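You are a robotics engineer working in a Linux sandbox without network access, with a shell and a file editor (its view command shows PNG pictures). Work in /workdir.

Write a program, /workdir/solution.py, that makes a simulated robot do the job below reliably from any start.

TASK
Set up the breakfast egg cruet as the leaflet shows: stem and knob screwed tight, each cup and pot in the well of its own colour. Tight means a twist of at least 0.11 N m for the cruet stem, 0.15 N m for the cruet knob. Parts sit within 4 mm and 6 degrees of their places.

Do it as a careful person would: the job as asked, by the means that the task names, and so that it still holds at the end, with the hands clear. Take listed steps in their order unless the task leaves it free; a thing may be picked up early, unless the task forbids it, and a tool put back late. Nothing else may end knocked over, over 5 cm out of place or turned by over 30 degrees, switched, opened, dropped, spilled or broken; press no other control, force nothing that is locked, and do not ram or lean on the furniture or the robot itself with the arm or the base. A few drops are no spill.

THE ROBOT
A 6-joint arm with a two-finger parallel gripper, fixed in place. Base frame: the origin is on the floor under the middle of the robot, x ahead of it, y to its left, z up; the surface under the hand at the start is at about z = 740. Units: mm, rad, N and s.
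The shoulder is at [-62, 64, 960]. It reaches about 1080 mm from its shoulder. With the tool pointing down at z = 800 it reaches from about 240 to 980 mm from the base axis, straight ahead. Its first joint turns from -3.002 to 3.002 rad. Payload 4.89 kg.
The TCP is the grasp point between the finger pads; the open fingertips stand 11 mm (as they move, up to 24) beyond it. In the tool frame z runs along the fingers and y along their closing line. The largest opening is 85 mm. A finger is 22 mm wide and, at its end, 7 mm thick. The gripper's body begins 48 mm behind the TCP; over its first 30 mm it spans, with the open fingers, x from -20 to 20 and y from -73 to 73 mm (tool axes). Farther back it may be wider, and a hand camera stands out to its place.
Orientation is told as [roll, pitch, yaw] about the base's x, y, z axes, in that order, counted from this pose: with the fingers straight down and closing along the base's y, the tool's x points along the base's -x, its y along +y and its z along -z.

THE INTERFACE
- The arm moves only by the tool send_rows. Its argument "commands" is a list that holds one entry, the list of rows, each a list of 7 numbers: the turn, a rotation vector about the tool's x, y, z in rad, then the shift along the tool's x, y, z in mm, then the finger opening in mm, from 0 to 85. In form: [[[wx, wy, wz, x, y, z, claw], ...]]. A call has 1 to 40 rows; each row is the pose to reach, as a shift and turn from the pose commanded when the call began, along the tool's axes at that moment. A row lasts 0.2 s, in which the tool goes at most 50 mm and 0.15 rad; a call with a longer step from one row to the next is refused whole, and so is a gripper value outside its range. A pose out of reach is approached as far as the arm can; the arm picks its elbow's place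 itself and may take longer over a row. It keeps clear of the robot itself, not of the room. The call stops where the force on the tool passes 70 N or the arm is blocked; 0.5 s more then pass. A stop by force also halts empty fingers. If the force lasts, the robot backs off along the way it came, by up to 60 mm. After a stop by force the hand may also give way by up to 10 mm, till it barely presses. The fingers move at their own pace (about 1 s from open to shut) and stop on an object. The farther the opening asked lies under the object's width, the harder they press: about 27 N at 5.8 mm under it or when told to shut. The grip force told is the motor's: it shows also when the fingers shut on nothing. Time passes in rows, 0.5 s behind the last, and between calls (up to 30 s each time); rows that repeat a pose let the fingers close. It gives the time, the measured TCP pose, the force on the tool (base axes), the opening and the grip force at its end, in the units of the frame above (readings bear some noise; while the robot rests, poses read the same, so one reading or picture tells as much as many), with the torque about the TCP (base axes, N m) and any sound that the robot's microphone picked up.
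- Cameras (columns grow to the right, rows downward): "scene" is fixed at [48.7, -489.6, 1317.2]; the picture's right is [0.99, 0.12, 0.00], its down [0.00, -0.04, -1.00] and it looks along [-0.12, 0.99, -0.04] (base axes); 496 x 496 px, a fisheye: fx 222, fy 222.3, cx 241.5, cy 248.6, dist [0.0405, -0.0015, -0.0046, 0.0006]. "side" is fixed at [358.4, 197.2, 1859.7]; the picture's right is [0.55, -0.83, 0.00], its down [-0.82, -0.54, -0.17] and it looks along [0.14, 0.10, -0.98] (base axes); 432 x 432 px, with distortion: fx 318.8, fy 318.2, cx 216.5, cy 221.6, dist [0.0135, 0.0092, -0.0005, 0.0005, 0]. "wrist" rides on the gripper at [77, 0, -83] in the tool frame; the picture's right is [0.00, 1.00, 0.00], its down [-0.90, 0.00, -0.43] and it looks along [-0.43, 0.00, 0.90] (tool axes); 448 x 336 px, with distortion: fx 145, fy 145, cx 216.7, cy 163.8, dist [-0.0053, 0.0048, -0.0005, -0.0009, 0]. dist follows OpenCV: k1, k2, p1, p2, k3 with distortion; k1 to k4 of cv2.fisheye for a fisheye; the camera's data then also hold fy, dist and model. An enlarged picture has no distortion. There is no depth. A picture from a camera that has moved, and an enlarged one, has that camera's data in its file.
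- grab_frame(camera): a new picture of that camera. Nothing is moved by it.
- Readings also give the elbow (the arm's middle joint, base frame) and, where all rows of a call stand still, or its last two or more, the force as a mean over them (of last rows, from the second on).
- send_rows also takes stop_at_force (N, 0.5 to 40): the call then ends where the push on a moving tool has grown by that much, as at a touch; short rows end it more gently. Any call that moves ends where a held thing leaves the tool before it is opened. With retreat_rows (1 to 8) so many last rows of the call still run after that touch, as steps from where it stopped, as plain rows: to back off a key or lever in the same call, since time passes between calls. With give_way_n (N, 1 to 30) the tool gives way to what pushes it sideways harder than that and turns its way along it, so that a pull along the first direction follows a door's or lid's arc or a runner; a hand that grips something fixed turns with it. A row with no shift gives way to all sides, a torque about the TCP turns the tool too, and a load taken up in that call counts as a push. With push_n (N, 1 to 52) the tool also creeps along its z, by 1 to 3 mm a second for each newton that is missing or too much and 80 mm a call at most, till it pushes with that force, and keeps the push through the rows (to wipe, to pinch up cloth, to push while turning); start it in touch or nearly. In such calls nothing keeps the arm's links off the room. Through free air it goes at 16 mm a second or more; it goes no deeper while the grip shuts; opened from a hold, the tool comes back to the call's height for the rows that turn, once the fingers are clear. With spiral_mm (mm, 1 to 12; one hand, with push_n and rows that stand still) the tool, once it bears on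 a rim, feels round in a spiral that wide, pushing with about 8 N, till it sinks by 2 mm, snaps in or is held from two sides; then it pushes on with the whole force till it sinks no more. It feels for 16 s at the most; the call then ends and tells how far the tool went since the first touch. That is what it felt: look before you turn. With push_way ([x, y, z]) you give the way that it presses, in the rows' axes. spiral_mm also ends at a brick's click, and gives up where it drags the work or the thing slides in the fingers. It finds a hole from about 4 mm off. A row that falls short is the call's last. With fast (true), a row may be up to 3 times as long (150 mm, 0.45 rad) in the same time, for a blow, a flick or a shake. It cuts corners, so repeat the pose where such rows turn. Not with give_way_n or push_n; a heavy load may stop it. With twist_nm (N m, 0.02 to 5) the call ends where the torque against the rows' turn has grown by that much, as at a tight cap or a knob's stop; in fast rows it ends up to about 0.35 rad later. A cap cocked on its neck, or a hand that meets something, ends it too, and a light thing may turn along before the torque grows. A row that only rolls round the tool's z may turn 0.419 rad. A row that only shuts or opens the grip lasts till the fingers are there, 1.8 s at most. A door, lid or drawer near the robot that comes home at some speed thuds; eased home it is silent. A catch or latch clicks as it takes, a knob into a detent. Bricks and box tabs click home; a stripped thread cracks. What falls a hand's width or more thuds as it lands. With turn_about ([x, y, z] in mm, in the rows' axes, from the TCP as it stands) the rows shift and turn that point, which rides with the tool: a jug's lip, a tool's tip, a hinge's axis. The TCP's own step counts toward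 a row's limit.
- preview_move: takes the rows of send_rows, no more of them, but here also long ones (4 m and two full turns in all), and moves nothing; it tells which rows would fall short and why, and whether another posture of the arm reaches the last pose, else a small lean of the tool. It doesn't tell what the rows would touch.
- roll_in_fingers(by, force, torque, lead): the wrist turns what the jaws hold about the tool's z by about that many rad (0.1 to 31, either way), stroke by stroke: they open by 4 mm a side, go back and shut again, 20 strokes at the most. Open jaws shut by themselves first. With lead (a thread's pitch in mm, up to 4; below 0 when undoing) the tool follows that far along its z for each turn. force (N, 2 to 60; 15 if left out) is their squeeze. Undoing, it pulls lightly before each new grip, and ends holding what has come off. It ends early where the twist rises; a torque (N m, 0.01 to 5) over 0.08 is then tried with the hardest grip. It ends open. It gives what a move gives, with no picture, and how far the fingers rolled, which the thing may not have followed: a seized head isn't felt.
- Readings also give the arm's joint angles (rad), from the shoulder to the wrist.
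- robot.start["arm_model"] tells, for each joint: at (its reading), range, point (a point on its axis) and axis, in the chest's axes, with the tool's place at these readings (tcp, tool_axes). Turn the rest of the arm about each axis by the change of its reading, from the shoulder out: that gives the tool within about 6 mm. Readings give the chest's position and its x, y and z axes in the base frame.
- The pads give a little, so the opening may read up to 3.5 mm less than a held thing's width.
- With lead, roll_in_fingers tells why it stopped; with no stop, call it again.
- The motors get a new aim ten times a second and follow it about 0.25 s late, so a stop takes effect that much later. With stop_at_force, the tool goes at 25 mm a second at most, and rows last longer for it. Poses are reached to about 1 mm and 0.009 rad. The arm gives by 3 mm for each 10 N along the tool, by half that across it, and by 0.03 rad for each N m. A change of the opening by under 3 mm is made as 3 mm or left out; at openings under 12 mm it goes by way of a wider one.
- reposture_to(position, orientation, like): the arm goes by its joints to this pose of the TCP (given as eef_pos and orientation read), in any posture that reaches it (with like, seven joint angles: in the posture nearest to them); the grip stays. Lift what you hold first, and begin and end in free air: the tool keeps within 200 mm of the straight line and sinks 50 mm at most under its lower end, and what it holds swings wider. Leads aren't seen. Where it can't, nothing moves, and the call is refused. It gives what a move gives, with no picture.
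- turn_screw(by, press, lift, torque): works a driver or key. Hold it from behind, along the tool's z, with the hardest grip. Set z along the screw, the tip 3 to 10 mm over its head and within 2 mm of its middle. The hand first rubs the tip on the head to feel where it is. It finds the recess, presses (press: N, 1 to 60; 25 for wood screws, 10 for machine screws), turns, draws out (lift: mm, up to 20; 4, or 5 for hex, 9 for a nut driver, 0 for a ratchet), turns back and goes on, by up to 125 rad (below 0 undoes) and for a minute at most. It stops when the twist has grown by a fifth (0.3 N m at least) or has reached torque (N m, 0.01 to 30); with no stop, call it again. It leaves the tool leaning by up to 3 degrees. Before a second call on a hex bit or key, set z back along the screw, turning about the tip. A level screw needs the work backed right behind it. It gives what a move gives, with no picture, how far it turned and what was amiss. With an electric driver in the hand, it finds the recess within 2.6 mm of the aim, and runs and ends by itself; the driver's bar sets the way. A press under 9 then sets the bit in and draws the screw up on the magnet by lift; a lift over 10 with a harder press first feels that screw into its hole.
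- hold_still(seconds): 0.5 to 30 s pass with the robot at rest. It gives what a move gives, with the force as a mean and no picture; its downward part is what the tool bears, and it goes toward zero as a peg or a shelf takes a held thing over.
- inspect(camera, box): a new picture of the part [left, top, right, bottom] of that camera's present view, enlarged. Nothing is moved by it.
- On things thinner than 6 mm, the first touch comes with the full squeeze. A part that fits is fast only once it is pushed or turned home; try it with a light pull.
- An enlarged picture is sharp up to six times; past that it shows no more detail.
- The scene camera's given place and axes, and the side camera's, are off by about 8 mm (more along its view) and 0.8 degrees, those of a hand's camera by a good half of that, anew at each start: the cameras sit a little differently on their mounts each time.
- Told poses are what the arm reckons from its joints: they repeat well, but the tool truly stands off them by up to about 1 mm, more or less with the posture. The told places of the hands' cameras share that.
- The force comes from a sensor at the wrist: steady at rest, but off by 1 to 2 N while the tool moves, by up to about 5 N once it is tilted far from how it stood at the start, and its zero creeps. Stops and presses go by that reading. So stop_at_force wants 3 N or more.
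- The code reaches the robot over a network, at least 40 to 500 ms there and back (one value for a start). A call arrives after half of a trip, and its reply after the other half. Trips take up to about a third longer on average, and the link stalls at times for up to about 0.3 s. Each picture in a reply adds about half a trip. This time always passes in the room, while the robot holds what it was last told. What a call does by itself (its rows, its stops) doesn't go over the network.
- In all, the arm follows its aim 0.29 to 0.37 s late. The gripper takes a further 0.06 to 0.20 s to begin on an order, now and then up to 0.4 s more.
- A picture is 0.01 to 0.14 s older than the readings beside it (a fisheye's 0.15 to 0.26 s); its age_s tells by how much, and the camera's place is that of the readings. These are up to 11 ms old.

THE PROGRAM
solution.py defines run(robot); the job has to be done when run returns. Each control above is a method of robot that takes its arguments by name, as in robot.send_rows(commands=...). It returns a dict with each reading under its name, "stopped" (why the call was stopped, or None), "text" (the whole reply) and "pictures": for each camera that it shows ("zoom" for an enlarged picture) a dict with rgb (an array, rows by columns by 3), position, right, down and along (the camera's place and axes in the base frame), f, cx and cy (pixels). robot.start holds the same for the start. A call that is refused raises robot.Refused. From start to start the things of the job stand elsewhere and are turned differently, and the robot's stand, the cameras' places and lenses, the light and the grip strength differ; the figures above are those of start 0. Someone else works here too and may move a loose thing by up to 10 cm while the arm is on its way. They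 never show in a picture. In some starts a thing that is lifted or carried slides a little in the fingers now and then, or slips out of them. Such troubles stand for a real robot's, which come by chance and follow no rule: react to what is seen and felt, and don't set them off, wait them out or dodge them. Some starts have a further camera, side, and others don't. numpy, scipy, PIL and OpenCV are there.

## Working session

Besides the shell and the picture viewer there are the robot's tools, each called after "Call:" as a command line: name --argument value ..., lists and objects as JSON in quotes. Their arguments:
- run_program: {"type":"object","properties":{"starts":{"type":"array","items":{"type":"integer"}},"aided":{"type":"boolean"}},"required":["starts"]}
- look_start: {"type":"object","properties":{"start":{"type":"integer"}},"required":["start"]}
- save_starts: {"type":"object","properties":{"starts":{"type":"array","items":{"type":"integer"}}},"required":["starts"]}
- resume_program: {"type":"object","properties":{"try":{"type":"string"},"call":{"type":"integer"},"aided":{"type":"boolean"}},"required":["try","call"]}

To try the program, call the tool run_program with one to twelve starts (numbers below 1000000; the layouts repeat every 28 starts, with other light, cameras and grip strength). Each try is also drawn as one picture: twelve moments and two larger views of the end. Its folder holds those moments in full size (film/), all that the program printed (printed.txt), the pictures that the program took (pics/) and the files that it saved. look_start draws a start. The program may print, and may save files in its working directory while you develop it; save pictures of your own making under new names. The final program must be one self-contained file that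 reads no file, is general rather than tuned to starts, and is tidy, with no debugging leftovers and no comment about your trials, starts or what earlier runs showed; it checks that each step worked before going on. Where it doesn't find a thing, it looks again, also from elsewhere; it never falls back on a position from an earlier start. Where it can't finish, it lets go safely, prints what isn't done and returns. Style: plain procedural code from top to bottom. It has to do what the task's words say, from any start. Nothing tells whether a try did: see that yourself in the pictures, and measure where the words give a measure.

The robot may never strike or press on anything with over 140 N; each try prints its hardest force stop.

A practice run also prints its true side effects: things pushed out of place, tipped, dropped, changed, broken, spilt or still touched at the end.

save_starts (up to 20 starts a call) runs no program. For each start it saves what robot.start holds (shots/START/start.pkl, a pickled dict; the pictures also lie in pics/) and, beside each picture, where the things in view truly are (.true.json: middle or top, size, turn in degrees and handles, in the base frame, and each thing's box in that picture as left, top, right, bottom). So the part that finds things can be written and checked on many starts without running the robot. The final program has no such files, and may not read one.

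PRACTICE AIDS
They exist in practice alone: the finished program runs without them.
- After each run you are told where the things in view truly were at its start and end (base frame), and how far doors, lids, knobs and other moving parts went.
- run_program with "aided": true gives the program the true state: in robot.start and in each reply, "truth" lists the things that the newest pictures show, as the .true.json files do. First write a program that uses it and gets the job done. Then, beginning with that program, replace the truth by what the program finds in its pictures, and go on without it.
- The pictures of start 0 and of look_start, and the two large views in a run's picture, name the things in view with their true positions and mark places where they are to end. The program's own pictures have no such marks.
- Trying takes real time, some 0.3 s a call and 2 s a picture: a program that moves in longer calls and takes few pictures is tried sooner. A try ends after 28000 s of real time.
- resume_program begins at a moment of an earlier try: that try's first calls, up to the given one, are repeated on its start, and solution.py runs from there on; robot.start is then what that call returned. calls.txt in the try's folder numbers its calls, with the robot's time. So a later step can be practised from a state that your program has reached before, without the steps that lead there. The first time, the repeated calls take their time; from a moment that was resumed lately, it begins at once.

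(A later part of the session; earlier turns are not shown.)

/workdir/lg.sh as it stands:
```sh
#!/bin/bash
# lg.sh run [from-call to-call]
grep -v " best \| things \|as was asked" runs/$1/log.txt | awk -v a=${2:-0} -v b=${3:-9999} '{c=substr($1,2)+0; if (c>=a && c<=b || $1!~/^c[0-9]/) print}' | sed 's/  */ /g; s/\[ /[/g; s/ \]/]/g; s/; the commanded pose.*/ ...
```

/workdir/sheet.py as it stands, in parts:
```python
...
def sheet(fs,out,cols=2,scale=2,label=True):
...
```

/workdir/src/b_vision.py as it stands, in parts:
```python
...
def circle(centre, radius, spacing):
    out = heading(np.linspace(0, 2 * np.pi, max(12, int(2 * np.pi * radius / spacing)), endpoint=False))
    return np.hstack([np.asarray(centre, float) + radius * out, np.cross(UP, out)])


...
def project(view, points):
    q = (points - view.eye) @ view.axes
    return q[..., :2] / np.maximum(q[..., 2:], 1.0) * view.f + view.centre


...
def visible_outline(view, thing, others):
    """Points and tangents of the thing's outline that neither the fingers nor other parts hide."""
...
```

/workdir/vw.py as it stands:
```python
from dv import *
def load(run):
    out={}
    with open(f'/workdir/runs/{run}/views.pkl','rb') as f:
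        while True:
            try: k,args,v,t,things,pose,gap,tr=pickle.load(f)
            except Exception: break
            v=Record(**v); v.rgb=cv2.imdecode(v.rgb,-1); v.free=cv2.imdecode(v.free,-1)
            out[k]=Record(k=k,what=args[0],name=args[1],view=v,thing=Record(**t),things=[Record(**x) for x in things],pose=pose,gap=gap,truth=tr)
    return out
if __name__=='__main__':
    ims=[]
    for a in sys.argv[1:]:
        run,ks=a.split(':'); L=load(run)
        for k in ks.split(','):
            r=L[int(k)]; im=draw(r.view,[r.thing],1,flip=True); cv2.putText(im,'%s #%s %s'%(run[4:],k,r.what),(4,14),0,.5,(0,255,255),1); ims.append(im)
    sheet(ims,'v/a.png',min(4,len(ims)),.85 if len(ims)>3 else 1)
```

View /workdir/v/a.png

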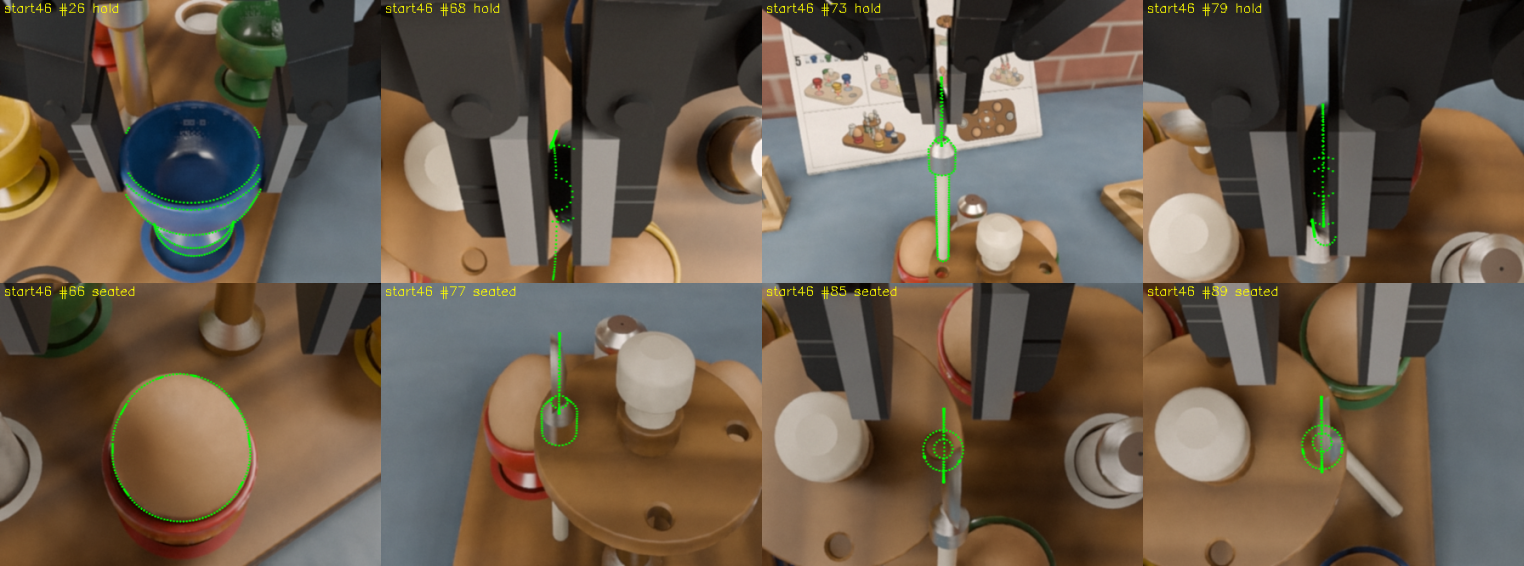

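```bash
cd /workdir; cat > score.py <<'E'
"""end errors of aided runs: worst (mm, tilt, yaw) per kind"""
import ast,sys,numpy as np,glob
def wrap(a,p): return (a+p/2)%p-p/2
def score(T):
    b=[t for t in T if t[0]=='cruet base'][0]; a=np.radians(b[3]); R=np.array([[np.cos(a),-np.sin(a),0],[np.sin(a),np.cos(a),0],[0,0,1]])
    W=[(58,-50),(58,50),(-58,50),(-58,-50)]; H=[(34,0),(0,34),(-34,0),(0,-34)]
    P={'ring':[(0,0,103)],'cup':[(*w,18) for w in W],'egg':[(*w,49) for w in W],'pot':[(116,0,25),(-116,0,25)],'spoon':[(*h,89) for h in H]}
    out={}
    for n,c,tilt,yaw in T:
        k=n.split()[-1]
        if k not in P: continue
        q=(np.array(c)-b[1])@R; p=min(P[k],key=lambda p:np.linalg.norm(q-p)); e=np.linalg.norm(q-p)
        y=wrap(yaw-b[3],90) if k=='ring' else wrap(yaw-b[3]-np.degrees(np.arctan2(p[1],p[0]))-90,360) if k=='spoon' else 0
        out.setdefault(k,[]).append((e,tilt or 0,y))
    bad=any(e>4 or t>6 or abs(y)>6 for v in out.values() for e,t,y in v)
    return ('BAD ' if bad else 'ok  ')+' | '.join('%s%d %.1f t%d'%(k,len(v),max(x[0] for x in v),max(x[1] for x in v))+(' y'+','.join('%d'%round(x[2]) for x in v) if k in('ring','spoon') else '') for k,v in out.items())
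if __name__=='__main__':
  for run in sys.argv[1:]:
    for d in sorted(glob.glob(f'/workdir/runs/{run}*')):
        L=open(d+'/truths.txt').readlines()
        if L: print(d.split('/')[-1],score(ast.literal_eval(L[-1].split(' ',1)[1])))
E
python3 score.py 014 017; ./lg.sh 017_start36 52 100 | grep -v board | cut -c1-170; ./lg.sh 017_start38 50 200 | grep -v "board\|over" | cut -c1-170
```

```text
014_start0 ok  ring1 0.0 t0 y-3 | cup4 2.1 t0 | egg4 1.6 t2 | spoon4 3.0 t0 y-3,-2,-4,-5 | pot2 1.2 t0
014_start22 BAD ring1 1.0 t0 y-3 | cup4 1.4 t0 | egg4 1.4 t2 | spoon4 412.4 t0 y-3,-166,-4,-5 | pot2 0.7 t0
017_start29 ok  ring1 1.0 t0 y2 | cup4 1.0 t0 | egg4 1.4 t1 | spoon4 2.2 t0 y2,-1,1,3 | pot2 0.6 t0
017_start30 BAD ring1 1.0 t0 y0 | cup4 1.2 t0 | egg4 2.7 t21 | spoon4 1.6 t0 y1,-3,1,0 | pot2 1.6 t0
017_start31 ok  ring1 1.0 t0 y-1 | cup4 1.2 t0 | egg4 1.2 t0 | spoon4 2.4 t0 y-2,-2,1,-3 | pot2 2.0 t0
017_start33 BAD ring1 1.0 t0 y1 | cup4 1.0 t0 | egg4 1.0 t14 | spoon4 2.2 t0 y0,0,0,1 | pot2 1.0 t0
017_start34 ok  ring1 1.0 t0 y-1 | cup4 1.3 t0 | egg4 1.4 t0 | spoon4 1.7 t0 y-1,-3,0,0 | pot2 1.5 t0
017_start36 ok  ring1 0.0 t0 y-1 | cup4 0.6 t0 | egg4 1.4 t0 | spoon4 2.1 t0 y0,1,-1,1 | pot2 0.6 t0
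017_start38 ok  ring1 0.0 t0 y0 | cup4 1.0 t0 | egg4 2.0 t0 | spoon4 0.7 t0 y-5,-5,1,0 | pot2 0.7 t0
017_start39 ok  ring1 0.0 t0 y-1 | cup4 0.9 t0 | egg4 1.0 t0 | spoon4 1.3 t0 y-1,-6,-2,-1 | pot2 0.9 t0
017_start42 ok  ring1 1.0 t0 y2 | cup4 0.9 t0 | egg4 1.4 t0 | spoon4 1.5 t0 y4,3,1,2 | pot2 1.1 t0
017_start45 ok  ring1 1.0 t0 y2 | cup4 1.6 t0 | egg4 1.4 t0 | spoon4 2.6 t0 y5,3,4,2 | pot2 1.2 t0
017_start46 BAD ring1 0.0 t0 y0 | cup4 1.5 t0 | egg4 2.5 t11 | spoon4 239.5 t87 y-81,3,-44,0 | pot2 2.2 t0
017_start50 BAD ring1 478.7 t0 y7 | cup4 1.4 t0 | egg4 2.0 t11 | spoon4 462.5 t0 y94,94,94,94 | pot2 1.7 t0
c53 t123 closed stem 21.10 [-0.1 0.13 0.17 0 0] [-0.1 -0.6 0.7] 
c57 t134 hold stem 21.10 0.70 [-0.9 0.2 0] [0 0] *0.80 [-3 0.2 1.1] [0 -1.1] 0.78 [-4.2 0.1 4.5] [0 -0.2] #2 
c60 t137 over stem [0.71 0.1 -0.24 0 0] 
c61 t139 lowered stem 10.66 [0.61 -0.1 10.66 0 0] [-0.2 0 0.3] 21.10 
c64 t142 hold stem 21.10 *0.79 [0 0.1 0] [0 0] 0.79 [0 0.1 -0.1] [0 -0.1] 0.74 [-0.4 0.1 2.1] [0 1.7] #4 
c67 t145 over stem [-0.07 -0.12 0.26 0 0] 
c68 t147 lowered stem 8.86 [-0.87 0.28 8.86 0 0] [0.1 -0.2 -0.7] 21.10 
c71 t150 hold stem 21.10 *0.83 [0.1 0.2 0.1] [0 0] 0.81 [-0.5 0.3 0.5] [0.1 -0.3] 0.82 [-1.3 0.3 3.1] [0.1 0.4] #6 
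c74 t153 over stem [-0.06 0.43 -0.4 0 0] 
c75 t155 lowered stem 9.40 [-0.46 1.03 9.4 0 0] [-0.5 0.8 0] 21.10 
c78 t158 hold stem 21.10 *0.83 [-0.4 -0.1 0.1] [0 0] 0.85 [-1 -0.1 0.4] [0 -0.3] 0.79 [-2.1 -0.1 3.7] [0 0.5] #8 
c81 t161 over stem [0.39 0.47 -0.13 0 0] 
c82 t163 lowered stem 10.37 [-0.01 0.27 10.37 0 0] [0.4 0 0.7] 21.10 
c85 t166 hold stem 21.10 *0.81 [0 -0.1 0.1] [0 0] 0.82 [-0.6 -0.1 0.7] [0 -0.3] 0.80 [-1.2 -0.1 2.5] [0 0.2] #10 
c88 t169 over stem [0.1 -0.12 -0.15 0 0] 
c89 t173 lowered stem 2.45 [0.3 -0.72 2.45 0 0] [0.2 -0.8 0.2] 21.10 
c92 t184 turned [-2.9 -7.5 6.5] [609.8 346.1 849.1 -2.54 -0.02] None 
c94 t187 pulled True 7.20 [-0.1 -0.1 -1.5] [1.1 2 -0.1 0 0] 
c97 t254 rolled stem [609.8 346.6 848.4 -2.36 -0.01] [-0.4 -0.2 -0.3] None 
c98 t288 rolled stem [610 346.7 847.9 0.44 0.02] [-0.3 -0.2 -0.5] the twist at the wrist rose to the torque asked for 
c100 t294 tighten stem [0 -0.1 -0.1 -0.32 0] [0.04, -0.02, -0.19] [-0.1 -0.1 -0.1] 21.10 stopped in row 13: the torque grew by the amount asked
c54 t125 closed stem 21.60 [0.52 -0.45 0.75 0 0] [1.1 -0.2 0.3] 
c58 t134 hold stem 21.60 *0.61 [0.1 -0.1 0] [-0.1 0] 0.65 [-2.1 -0.1 0.5] [0 -0.7] 0.50 [6.3 -0.1 -11.2] [0 20.6] #2 
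c61 t139 lowered stem 0.00 [0.26 0.35 0 0 0] [0.8 0 0.2] 21.60 
c65 t144 confirm stem <stem [473.3 381.9 740] yaw 37.2 s 0.58> [-0.24 0.59 -0.04] [-0.03 -0.11 0.17] #3 
c72 t156 closed stem 21.60 [-0.57 -0.54 0.51 0 -0.01] [0.5 0.4 0] 
c76 t165 hold stem 21.60 *0.81 [0.7 -0.1 0] [0 0] 0.85 [0.9 -0.1 0] [0 0.4] 0.47 [-44.4 -0.1 3] [0 -23.4] #4 
c80 t171 lowered stem 3.86 [0.22 0 3.86 0 -0.01] [-0.1 0.6 1] 21.60 
c83 t183 turned [-3.1 0.3 5.4] [699.3 366.3 849.4 -2.56 -0.01] None 
c85 t186 pulled True 5.30 [1 -0.7 -0.3] [0.9 -0.6 -0.1 0 0] 
c88 t254 rolled stem [699 366.5 847.1 -2.39 -0.01] [0.6 0.4 0] None 
c89 t288 rolled stem [698.7 366.3 846.7 0.37 0.01] [0.8 0.3 -0.1] the twist at the wrist rose to the torque asked for 
c91 t296 tighten stem [-0.2 0.1 0 -0.38 0] [0.02, 0.13, -0.2] [1.1 0.3 0.2] 21.20 stopped in row 15: the torque grew by the amount asked
c94 t300 tighten stem [0 0 0 -0.02 0] [0.02, 0.09, -0.18] [0.8 0.3 -0.3] 21.20 stopped in row 3: the torque grew by the amount asked
c97 t303 seated stem <stem [700.8 366.4 758] yaw 135.9 s 0.74> [2.17 0.42 -0.02] 1.04 #6 
c100 t312 confirm ring <ring [1083.2 295.6 739.8] yaw 0.0 s 0.64> [0.92 0.34 -0.22] [0.02 0.34 -0.4] #7 | [-0.2 0.4 0.2] tilt 0 yaw 26.0
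c106 t322 closed ring 24.00 [-0.02 0 -0.18 0 0] [1.5 -0.2 0.4] 
c110 t330 hold ring 24.00 *0.64 [-0.4 0.3 0.5] [0 0] 0.64 [-0.4 0.3 0.5] [0 -0.4] 0.69 [-0.2 0.2 1.6] [0 1.6] #8 | [-0.1 0 0.7] tilt 0 yaw 136.0
c115 t338 lowered ring 9.04 [0.19 -0.13 9.04 0 0] [-1.1 1.3 -1.6] 24.00 
c118 t340 hold ring 24.00 *0.69 [0 0.1 0.3] [0 0] 0.74 [-0.2 0 0.4] [0 0.9] 0.76 [0 0 0.9] [0 1.4] #10 | [-0.5 0.3 0.4] tilt 0 yaw 136.0
c123 t348 lowered ring 5.83 [0.4 -0.11 5.83 0 0.01] [-1 0.7 -2.4] 24.00 
c126 t351 hold ring 24.00 *0.68 [0 -0.1 0.1] [0 0] 0.67 [-0.1 -0.1 0] [0 -0.3] 0.77 [0 -0.2 0.8] [0 1.6] #12 | [0.2 0 1] tilt 0 yaw 136.0
c130 t356 lowered ring 28.80 [-0.01 0.4 28.8 0 0] [-1.5 1.6 -1.2] 24.00 
c133 t359 hold ring 24.00 *0.69 [0 -0.2 -0.2] [0 0] 0.70 [-0.1 -0.3 -0.4] [0 -0.3] 0.44 [-1.8 0.1 -2.1] [0 25.6] #14 | [0 0 0.9] tilt 0 yaw 136.0
c138 t366 lowered ring 5.47 [0 -0.03 5.47 0 0.01] [-1.9 0.1 -1.1] 24.00 
c141 t370 hold ring 24.00 *0.71 [0.3 0.5 -0.1] [0 0] 0.78 [0.3 0.4 0.3] [0 1.4] 0.73 [0.4 0.4 0.7] [0 1.8] #16 | [0.1 0 0.9] tilt 0 yaw 136.0
c145 t375 lowered ring 29.47 [0.26 -0.08 29.47 0 0] [-0.9 1 -1] 24.00 
c148 t377 hold ring 24.00 *0.72 [-0.1 -0.2 0.1] [0 0] 0.73 [-0.1 -0.2 0.1] [0 -0.1] 0.45 [-2.5 -0.1 -3.4] [0 26] #18 | [-0.4 0 0.5] tilt 0 yaw 136.0
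c153 t384 lowered ring 14.17 [-0.55 0.33 14.17 0 0] [-2.2 0.9 -1.4] 24.00 
c156 t387 hold ring 24.00 *0.73 [-0.5 -0.1 0.1] [0 0] 0.72 [-0.6 -0.1 0] [0 -0.3] 0.72 [-0.6 -0.1 0.1] [0 0.2] #20 | [0.1 0.3 1.2] tilt 1 yaw 137.0
c161 t394 lowered ring 20.14 [0.33 -0.05 20.14 0 0] [-1.4 -0.3 -1.6] 24.00 
c164 t396 hold ring 24.00 0.38 [0 -0.1 0.4] [0 0] *0.69 [-0.4 -0.1 0] [0 -5.7] 0.59 [-1.8 -0.1 1.2] [0 25.7] #22 | [0.3 0.1 1.3] tilt 6 yaw 135.0
c167 t398 hold ring 24.00 *0.69 [-0.3 0 0.2] [0 -0.1] 0.70 [-0.4 0 -0.1] [0 -0.5] 0.70 [-0.4 0 -0.1] [0 -0.5] #24 | [0.2 0.1 1.2] tilt 1 yaw 135.0
c172 t405 lowered ring 22.95 [0.28 0.78 22.95 0 0] [-1.6 1.2 -1.6] 24.00 
c176 t412 hold ring 24.00 *0.75 [0.3 0 -0.2] [0 0] 0.80 [0.3 0.1 -0.6] [0 -0.8] 0.71 [-0.9 0 1.1] [0 31.5] #26 | [0.5 0.5 1.3] tilt 1 yaw -150.0
c179 t417 lowered ring -1.01 [0.41 0.1 -1.01 0 -0.01] [-1 0.1 2.6] 24.00 
c183 t425 confirm ring <ring [475.5 381.1 738.8] yaw -148.8 s 0.86> [1.16 0.2 -0.24] [0.01 0.3 -0.4] #27 | [-0.5 -0.2 1.2] tilt 0 yaw -150.0
c190 t436 closed ring 23.60 [0.05 0.18 0.08 0 0] [0.8 -0.2 0.2] 
c193 t442 hold ring 23.60 *0.68 [0.1 -0.2 -0.3] [0 0] 0.69 [0.1 -0.2 -0.5] [0 -0.2] 0.53 [0.1 -0.2 -1.8] [0 -7.7] #28 | [-0.3 0.3 1.1] tilt 1 yaw -135.0
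c199 t452 lowered ring -0.62 [0.05 0.61 -0.62 0 -0.01] [0.8 -0.1 0.8] 23.60 
```

```bash
cd /workdir; cat > vw2.py <<'E'
from vw import *
# vw2.py scale cols run:k,k ...  (overlay drawn thin)
sc=float(sys.argv[1]); cols=int(sys.argv[2]); ims=[]
for a in sys.argv[3:]:
    run,ks=a.split(':'); L=load(run)
    for k in ks.split(','):
        r=L[int(k)]; v=r.view
        uv=project(v,visible_outline(v,r.thing,())[0]); c=(uv.min(0)+uv.max(0))/2; h=max(np.ptp(uv,axis=0).max()/2+12,40)
        z=sc/(2*h); M=np.array([[-z,0,sc/2+z*c[0]],[0,-z,sc/2+z*c[1]]])
        im=cv2.warpAffine(v.rgb[...,::-1].copy(),M,(int(sc),int(sc)),flags=cv2.INTER_CUBIC)
        for u in (uv@M[:,:2].T+M[:,2])[::2]: cv2.circle(im,tuple((u*16).astype(int).tolist()),12,(0,255,0),-1,cv2.LINE_AA,4)
        cv2.putText(im,'%s #%s %s'%(run[9:],k,r.what),(4,14),0,.5,(0,255,255),1); ims.append(im)
sheet(ims,'v/a.png',cols,1)
E
python3 vw2.py 480 4 017_start36:1,2,10,12 017_start38:2,4,6 017_start29:2
```

```text
(no output)
```

View /workdir/v/a.png

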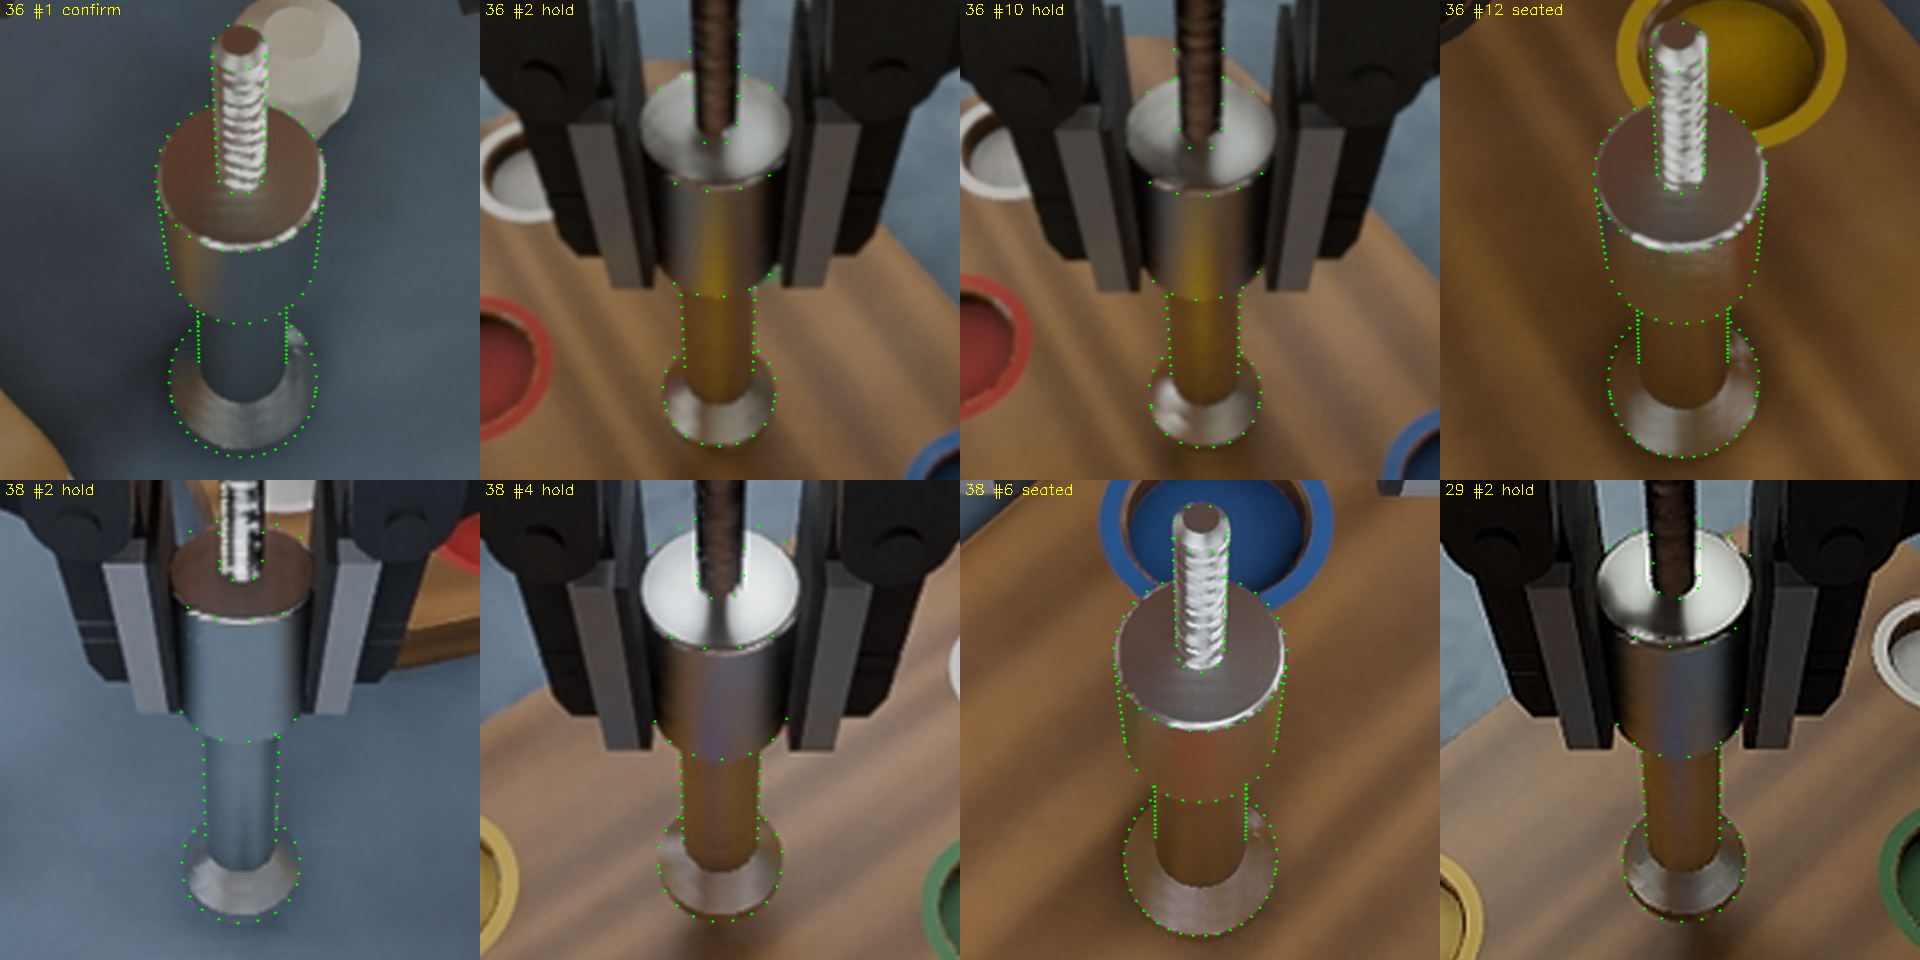

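```bash
cd /workdir && wc -l src/*.py && cat src/a_head.py src/b_vision.py
```

```text
   66 src/a_head.py
  266 src/b_vision.py
  240 src/c_arm.py
  233 src/d_scene.py
  480 src/e_task.py
 1285 total
"""Sets up the egg cruet in the leaflet's order: stem, spoon ring, knob, cups, pots, eggs, spoons.

All seeing is done with the hand camera, which is first calibrated on the base's painted wells.
Things are found by fitting their outlines to the edges in pictures. Units: mm, rad, N.
"""
from functools import lru_cache
from itertools import permutations, product
from types import SimpleNamespace as Record

import cv2
import numpy as np
from scipy.optimize import least_squares
from scipy.spatial.transform import Rotation

TABLE = 740.0
UP = np.array([0.0, 0.0, 1.0])
LEVEL = np.eye(3)
SHOULDER = np.array([60.0, 0.0, 960.0])

# Sizes of the cruet. A profile lists (radius, height) from a part's foot to its top.
DECK = 18.0
WELL_FLOOR = 10.0
CUP_WELLS = [(58, -50), (58, 50), (-58, 50), (-58, -50)]
POT_WELLS = [(-116, 0), (116, 0)]
RING_HOLES = [(34, 0), (0, 34), (-34, 0), (0, -34)]
RACK_HOLES = [(-81, 0), (-27, 0), (27, 0), (81, 0)]
PROFILES = {
    "stem": [(0, 0), (14, 0), (14, 4.5), (8, 13.5), (6.8, 60), (11, 64), (11, 90), (3, 90), (3, 120), (0, 120)],
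    "ring": [(0, 0), (43, 0), (43, 7.5), (12, 7.5), (12, 19.5), (0, 19.5)],
    "knob": [(0, 0), (9, 0), (8, 8), (13, 12.5), (13, 25), (6.5, 30), (0, 30)],
    "cup": [(0, 0), (17, 0), (17, 7), (10.5, 14), (10.5, 16), (19, 23), (23.5, 29), (25, 36), (25, 46.5), (0, 46.5)],
    "pot": [(0, 0), (16, 0), (16, 54), (8, 60), (0, 60)],
    "egg": [(0, 0), (7, 0), (13, 4), (18, 10), (20.7, 17), (21.5, 24), (20.5, 32), (17.5, 41), (13, 49),
            (7, 54), (0, 55.5)],
    "spoon": [(0, 0), (3.5, 0), (3.5, 70), (6.5, 70), (6.5, 80.5), (3, 86), (0, 86)],
}
# Where a part shows its own colour: between two heights, at a share of its radius.
SKINS = {"stem": (10, 85, 0.5), "ring": (6, 7, 0.8), "knob": (14, 26, 0.7), "cup": (36, 45, 0.5),
         "pot": (5, 30, 0.9), "egg": (18, 42, 0.7), "spoon": (5, 65, 0.5)}
# A colour is (brightness against the picture, red against green, blue against green); see colour_at.
COLOURS = {"red": (-0.35, 0.76, -0.16), "yellow": (-0.2, 0.13, -0.85), "green": (-0.3, -0.45, -0.46),
           "blue": (-0.27, -0.53, 0.42), "white": (0.08, 0.01, -0.04), "black": (-0.42, -0.12, 0.1),
           "steel": (-0.1, 0.0, 0.0), "wood": (-0.15, 0.33, -0.51), "shell": (0.05, 0.24, -0.32)}
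# The parts in the leaflet's order; the spoons, which stand in a rack, come after them.
PARTS = [("stem", "steel"), ("ring", "wood"), ("knob", "white"), ("cup", "red"), ("cup", "yellow"), ("cup", "green"),
         ("cup", "blue"), ("pot", "white"), ("pot", "black")] + [("egg", "shell")] * 4
# How a part is held: at this height over its foot, where it has this width.
GRIPS = {"stem": (69, 22), "ring": (15, 24), "knob": (17, 26), "cup": (38, 50), "pot": (33, 32), "egg": (24, 42),
         "spoon": (99, 5)}
# Heights over a part's final place: where it enters its seat, and where it is let go or screwing begins.
# A spoon slides the last bit by itself, since the knob leaves the fingers no room to open farther down.
SEATS = {"stem": (12, 4), "ring": (30, 0), "knob": (10, 6.6), "cup": (8, 0), "pot": (8, 0), "egg": (8, 0), "spoon": (70, 8)}
# The threaded parts, and the twist (N m) that they are given: well over what the task asks for.
THREADED = ("stem", "knob")
TWIST = 0.26
# The hand's leans and yaws that are tried. A part that is not round fits its seat at every so many of these yaws.
LEANS = np.radians(sorted(range(-52, 53, 4), key=abs))
YAWS = 48
YAW_STEPS = {"ring": YAWS // 4, "spoon": YAWS}
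# Furniture as blocks: (middle along its x, half length, half width, margin, height). A wall stands behind the leaflet.
BLOCKS = {
    "base": [(0, 99, 39, 46, DECK), (0, 0, 0, 3, 30)],
    "tray": [(0, 54, 54, 16, 18)],
    "rack": [(0, 105, 16, 0, 84), (-103, 2, 30, 0, 84), (103, 2, 30, 0, 84), (0, 105, 30, 0, 6)],
    "leaflet": [(95 + 9.1 * k, 95 - 9.1 * k, 212, 0, 33 * (k + 1)) for k in range(8)] + [(290, 100, 2000, 0, 2000)],
}


# ---------------------------------------------------------------- geometry

def unit(v):
    return v / np.maximum(np.linalg.norm(v, axis=-1, keepdims=True), 1e-9)


def turn(rotvec):
    return Rotation.from_rotvec(rotvec).as_matrix()


def heading(angle):
    return np.stack([np.cos(angle), np.sin(angle), np.zeros_like(angle, dtype=float)], -1)


def bearing(v):
    return np.arctan2(v[..., 1], v[..., 0])


def wrap(angle, period=2 * np.pi):
    return (angle + period / 2) % period - period / 2


def span(a, b):
    """Horizontal distance."""
    return np.linalg.norm((a - b)[..., :2], axis=-1)


def thing_at(kind, place, axes=LEVEL):
    return Record(kind=kind, name=kind, place=np.array(place, float), axes=axes, score=0.0, done=False)


def on(thing, x, y, z):
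    """A point of the thing's own frame."""
    return thing.place + thing.axes @ np.array([x, y, z], float)


def grid(centre, radius, step):
    """Level points round a centre."""
    ticks = np.arange(-(radius // step), radius // step + 1) * step
    x, y = [m.ravel() for m in np.meshgrid(ticks, ticks)]
    return centre + np.column_stack([x, y, 0 * x])[np.hypot(x, y) <= radius]


# ---------------------------------------------------------------- outlines
# An outline is an array of rows (point, tangent) in a thing's own frame.

def circle(centre, radius, spacing):
    out = heading(np.linspace(0, 2 * np.pi, max(12, int(2 * np.pi * radius / spacing)), endpoint=False))
    return np.hstack([np.asarray(centre, float) + radius * out, np.cross(UP, out)])


def polygon(corners, spacing):
    corners = np.array(corners, float)
    runs = np.roll(corners, -1, 0) - corners
    ends = np.cumsum(np.linalg.norm(runs, axis=1))
    marks = np.arange(spacing / 2, ends[-1], spacing)
    side = np.searchsorted(ends, marks)
    tangents = unit(runs[side])
    return np.hstack([corners[side] + runs[side] - (ends[side] - marks)[:, None] * tangents, tangents])


def slab(half_x, half_y, corner, height, spacing):
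    """The top edge of a board with round corners."""
    out = heading(np.add.outer(np.arange(4) * np.pi / 2, np.linspace(0.01, 1.56, 7)).ravel())
    return polygon(np.sign(out) * [half_x - corner, half_y - corner, 0] + corner * out + height * UP, spacing)


def hidden_by(profile, points, eye):
    """Which points a body of revolution, standing at the origin, hides from the eye."""
    radii, heights = np.array(profile[1:-1], float).T
    trail = points[:, None] + unit(eye - points)[:, None] * np.geomspace(1.5, 150, 40)[:, None]
    room = np.interp(trail[..., 2], heights + 1e-3 * np.arange(len(heights)), radii, left=-1, right=-1)
    return (np.hypot(trail[..., 0], trail[..., 1]) < room - 0.35).any(1)


def revolved(profile, eye, spacing):
    """The silhouette and the creases of a body of revolution that stands at the origin."""
    corners = np.array(profile, float)
    runs = np.diff(corners, axis=0)
    normals = unit(runs[:, ::-1] * [1, -1])
    distance = max(np.hypot(eye[0], eye[1]), 1e-6)
    rows = []
    for start, run, (nr, nz) in zip(corners, runs, normals):
        cosine = (nr * start[0] + nz * (start[1] - eye[2])) / (nr * distance) if nr > 1e-6 else 2
        if abs(cosine) < 1:
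            count = max(1, int(np.linalg.norm(run) / spacing))
            along = start + (np.arange(count)[:, None] + 0.5) / count * run
            for out in heading(bearing(eye) + np.arccos(cosine) * np.array([1, -1])):
                tangent = np.tile(unit(run[0] * out + run[1] * UP), (count, 1))
                rows.append(np.hstack([along[:, :1] * out + along[:, 1:] * UP, tangent]))
    for (radius, height), below, above in zip(corners[1:-1], normals[:-1], normals[1:]):
        ring = circle([0, 0, height], radius, spacing)
        out = np.cross(ring[:, 3:], UP)
        faces = [((eye - ring[:, :3]) * (n[0] * out + n[1] * UP)).sum(1) > 0 for n in (below, above)]
        convex = below[0] * above[1] - below[1] * above[0] > 0
        sharp = below @ above < 0.8
        rows.append(ring[(faces[0] & faces[1] & sharp) | ((faces[0] ^ faces[1]) & convex)])
    return np.vstack(rows)


def outline_of(kind, eye, spacing):
    """The edges of a thing that an eye at this place of the thing's frame can see."""
    wells = [circle([*at, DECK], 24.6, spacing) for at in CUP_WELLS]
    wells += [circle([*at, DECK], 22.6, spacing) for at in POT_WELLS]
    if kind == "wells":
        return np.vstack(wells)
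    if kind == "base":
        return np.vstack(wells + [slab(145, 85, 46, DECK, 2 * spacing)])
    if kind == "tray":
        dents = [circle([x, y, 18], 20, spacing) for x in (-38, 38) for y in (-38, 38)]
        return np.vstack(dents + [slab(70, 70, 16, 18, spacing)])
    if kind == "rack":
        foot = slab(105, 30, 1, 4, spacing)
        return np.vstack([slab(105, 15.5, 1, 84, spacing), foot[(foot[:, 1] * eye[1] > 0) | (abs(eye[1]) < 0.3 * eye[2])]])
    if kind == "leaflet":
        return polygon([(0, -211, 0), (0, 211, 0), (146, 211, 263), (146, -211, 263)], spacing)
    if kind == "holes":
        rows = np.vstack([circle([*at, 8], 4.6, spacing / 2) for at in RING_HOLES] + [circle([0, 0, 8], 43, spacing)])
        return rows[~hidden_by(PROFILES["ring"], rows[:, :3], eye)]
    if kind == "head":
        rows = outline_of("spoon", eye, spacing)
        return rows[rows[:, 2] > 69]
    rows = revolved(PROFILES[kind], eye, spacing)
    if kind == "cup" and eye[2] > 46:
        rows = np.vstack([rows, circle([0, 0, 46.5], 22.5, spacing)])
    if kind == "spoon":
        angles = np.linspace(0, 2 * np.pi, 32, endpoint=False)
        rows = np.vstack([rows, polygon(np.c_[11 * np.cos(angles), 0 * angles, 100 + 16 * np.sin(angles)], spacing)])
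    return rows[~hidden_by(PROFILES[kind], rows[:, :3], eye)]


@lru_cache(maxsize=4000)
def rough_outline(kind, way):
    """About sixty outline points, as seen from a direction."""
    rows = outline_of(kind, 350 * unit(np.array(way, float)), 2.0)
    return rows[::max(1, len(rows) // (60 if kind in PROFILES else 120))].astype(np.float32)


# ---------------------------------------------------------------- pictures

def mount(view, correction):
    """Puts the view's camera at its told place, corrected by (shift, turn) in its own axes."""
    view.eye = view.told_eye + view.told_axes @ correction[:3]
    view.axes = view.told_axes @ turn(correction[3:])
    return view


def project(view, points):
    q = (points - view.eye) @ view.axes
    return q[..., :2] / np.maximum(q[..., 2:], 1.0) * view.f + view.centre


def flatten(view, points, tangents):
    """Picture places of outline points, and the outline's unit normals there."""
    uv = project(view, points)
    return uv, unit(project(view, points + 0.2 * tangents) - uv)[:, ::-1] * [1, -1]


def sample(image, uv):
    flat = uv.reshape(-1, 2).astype(np.float32)
    count = len(flat)
    flat = np.concatenate([flat, np.zeros((1024 - count % 1024, 2), np.float32)]).reshape(-1, 1024, 2)
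    values = cv2.remap(image, flat, None, cv2.INTER_LINEAR)
    return values.reshape(-1, *image.shape[2:])[:count].reshape(uv.shape[:-1] + image.shape[2:])


def shows(view, points):
    """Which points are in the picture and not behind a finger."""
    return sample(view.free, project(view, points)) > 250


def edge_map(view, blur):
    """Per pixel: (cos, sin) of twice an edge's direction, times its clearness, and 1 where the view is free."""
    image = cv2.GaussianBlur(view.rgb.astype(np.float32), (0, 0), blur)
    dx, dy = cv2.Sobel(image, -1, 1, 0) / 8, cv2.Sobel(image, -1, 0, 1) / 8
    xx, xy, yy = (dx * dx).sum(2), (dx * dy).sum(2), (dy * dy).sum(2)
    level = xx + yy + 20 * np.percentile(xx + yy, 25) + (0.015 * image.mean() / blur) ** 2 * 3
    free = (view.free > 250).astype(np.float32)
    return np.dstack([(xx - yy) / level * free, 2 * xy / level * free, free])


def match(view, edges, kind, places, axes):
    """For each place: how well the thing's outline lies on edges (-1 to 1), and the share of it in view."""
    scores, shares = np.zeros(len(places)), np.zeros(len(places))
    ways = np.rint(unit(view.eye - places) @ axes * 5).astype(int)
    codes = (ways + 5) @ [121, 11, 1]
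    size = np.array(view.free.shape[::-1]) / 2
    codes[(np.abs(project(view, places) - size) > size * (1.2 if kind in PROFILES else 2)).any(1)] = -1
    for code in np.unique(codes[codes >= 0]):
        group = np.flatnonzero(codes == code)
        rows = rough_outline(kind, tuple(ways[group[0]]))
        points, tangents = rows[:, :3] @ axes.T, rows[:, 3:] @ axes.T
        nx, ny = flatten(view, places[group].mean(0) + points, tangents)[1].T.astype(np.float32)
        q = ((places[group] - view.eye) @ view.axes).astype(np.float32)[:, None] + (points @ view.axes).astype(np.float32)
        found = sample(edges, q[..., :2] * (view.f / np.maximum(q[..., 2:], 1.0)) + view.centre.astype(np.float32))
        seen = found[..., 2].sum(1)
        scores[group] = (found[..., 0] @ (nx * nx - ny * ny) + found[..., 1] @ (2 * nx * ny)) / np.maximum(seen, 1)
        shares[group] = seen / len(rows)
    return scores, shares


def visible_outline(view, thing, others):
    """Points and tangents of the thing's outline that neither the fingers nor other parts hide."""
    eye = (view.eye - thing.place) @ thing.axes
    rows = outline_of(thing.kind, eye, max(1.0, 3 * np.linalg.norm(eye) / view.f))
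    points, tangents = thing.place + rows[:, :3] @ thing.axes.T, rows[:, 3:] @ thing.axes.T
    keep = shows(view, points)
    for other in others:
        if other.kind in PROFILES and 0 < np.linalg.norm(other.place - thing.place) < 250:
            local, eye = (points - other.place) @ other.axes, (view.eye - other.place) @ other.axes
            keep &= ~hidden_by([(r + 1, h) for r, h in PROFILES[other.kind]], local, eye)
    return points[keep], tangents[keep]


def nearest_edges(view, uv, normals, reach):
    """Signed distance (pixels) along each normal to the best edge nearby, and that edge's weight."""
    image = cv2.GaussianBlur(view.rgb.astype(np.float32), (0, 0), 0.9)
    steps = np.arange(-np.ceil(reach) - 2, np.ceil(reach) + 2.1, 0.25)
    along = normals[:, ::-1] * [1, -1]
    lines = sum(sample(image, (uv + k * along)[:, None] + steps[:, None] * normals[:, None]) for k in (-1, 0, 1)) / 3
    slopes, steps = np.linalg.norm(lines[:, 4:] - lines[:, :-4], axis=2), steps[2:-2]
    peaks = (slopes >= np.roll(slopes, 1, 1)) & (slopes >= np.roll(slopes, -1, 1)) & (np.abs(steps) <= reach)
    merit = peaks * np.sqrt(slopes) * np.exp(-(steps / reach) ** 2)
    best = merit.argmax(1)
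    top = slopes[np.arange(len(uv)), best] * (merit.max(1) > 0)
    crest = np.clip(slopes - 0.7 * top[:, None], 0, None) * (np.abs(steps - steps[best, None]) < 1.3)
    return crest @ steps / (crest.sum(1) + 1e-9), top ** 2 / (top ** 2 + (0.04 * image.mean() + 1) ** 2)


def refine(views, thing, spread, others=(), frame=LEVEL, reach=3.0):
    """A copy of the thing, moved so that its outline lies on the edges; its score is the share that does.

    The spread is the room to move: shifts along the frame's axes, then turns about them.
    """
    thing = Record(**vars(thing))
    spread, moved = np.array(spread, float), np.zeros(6)
    for shrink in (1.0, 0.7, 0.5, 0.35, 0.25):
        slopes, offsets, weights, widths = [], [], [], []
        for view in views:
            points, tangents = visible_outline(view, thing, others)
            if len(points) < 8:
                continue
            uv, normals = flatten(view, points, tangents)
            pixels = max(2.0, shrink * reach * view.f / np.linalg.norm(thing.place - view.eye))
            offset, weight = nearest_edges(view, uv, normals, pixels)
            motions = list(frame.T) + [np.cross(axis, points - thing.place) for axis in frame.T]
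            slopes.append(np.column_stack([((project(view, points + 1e-3 * m) - uv) * normals).sum(1) * 1e3
                                           for m in motions]) * spread)
            offsets.append(offset)
            weights.append(weight)
            widths.append(np.full(len(uv), pixels / 3))
        if not slopes:
            thing.score = 0.0
            return thing
        slopes, offsets, weights, widths = map(np.concatenate, (slopes, offsets, weights, widths))
        step = np.zeros(6)
        for _ in range(6):
            trust = weights / (1 + ((offsets - slopes @ step) / widths) ** 2) ** 2 * 0.3
            step = np.linalg.solve(slopes.T * trust @ slopes + np.eye(6), slopes.T * trust @ offsets - moved)
        moved += step
        thing.place = thing.place + frame @ (step * spread)[:3]
        thing.axes = turn(frame @ (step * spread)[3:]) @ thing.axes
    thing.score = np.mean(weights * (np.abs(offsets - slopes @ step) < 1.2))
    return thing
```

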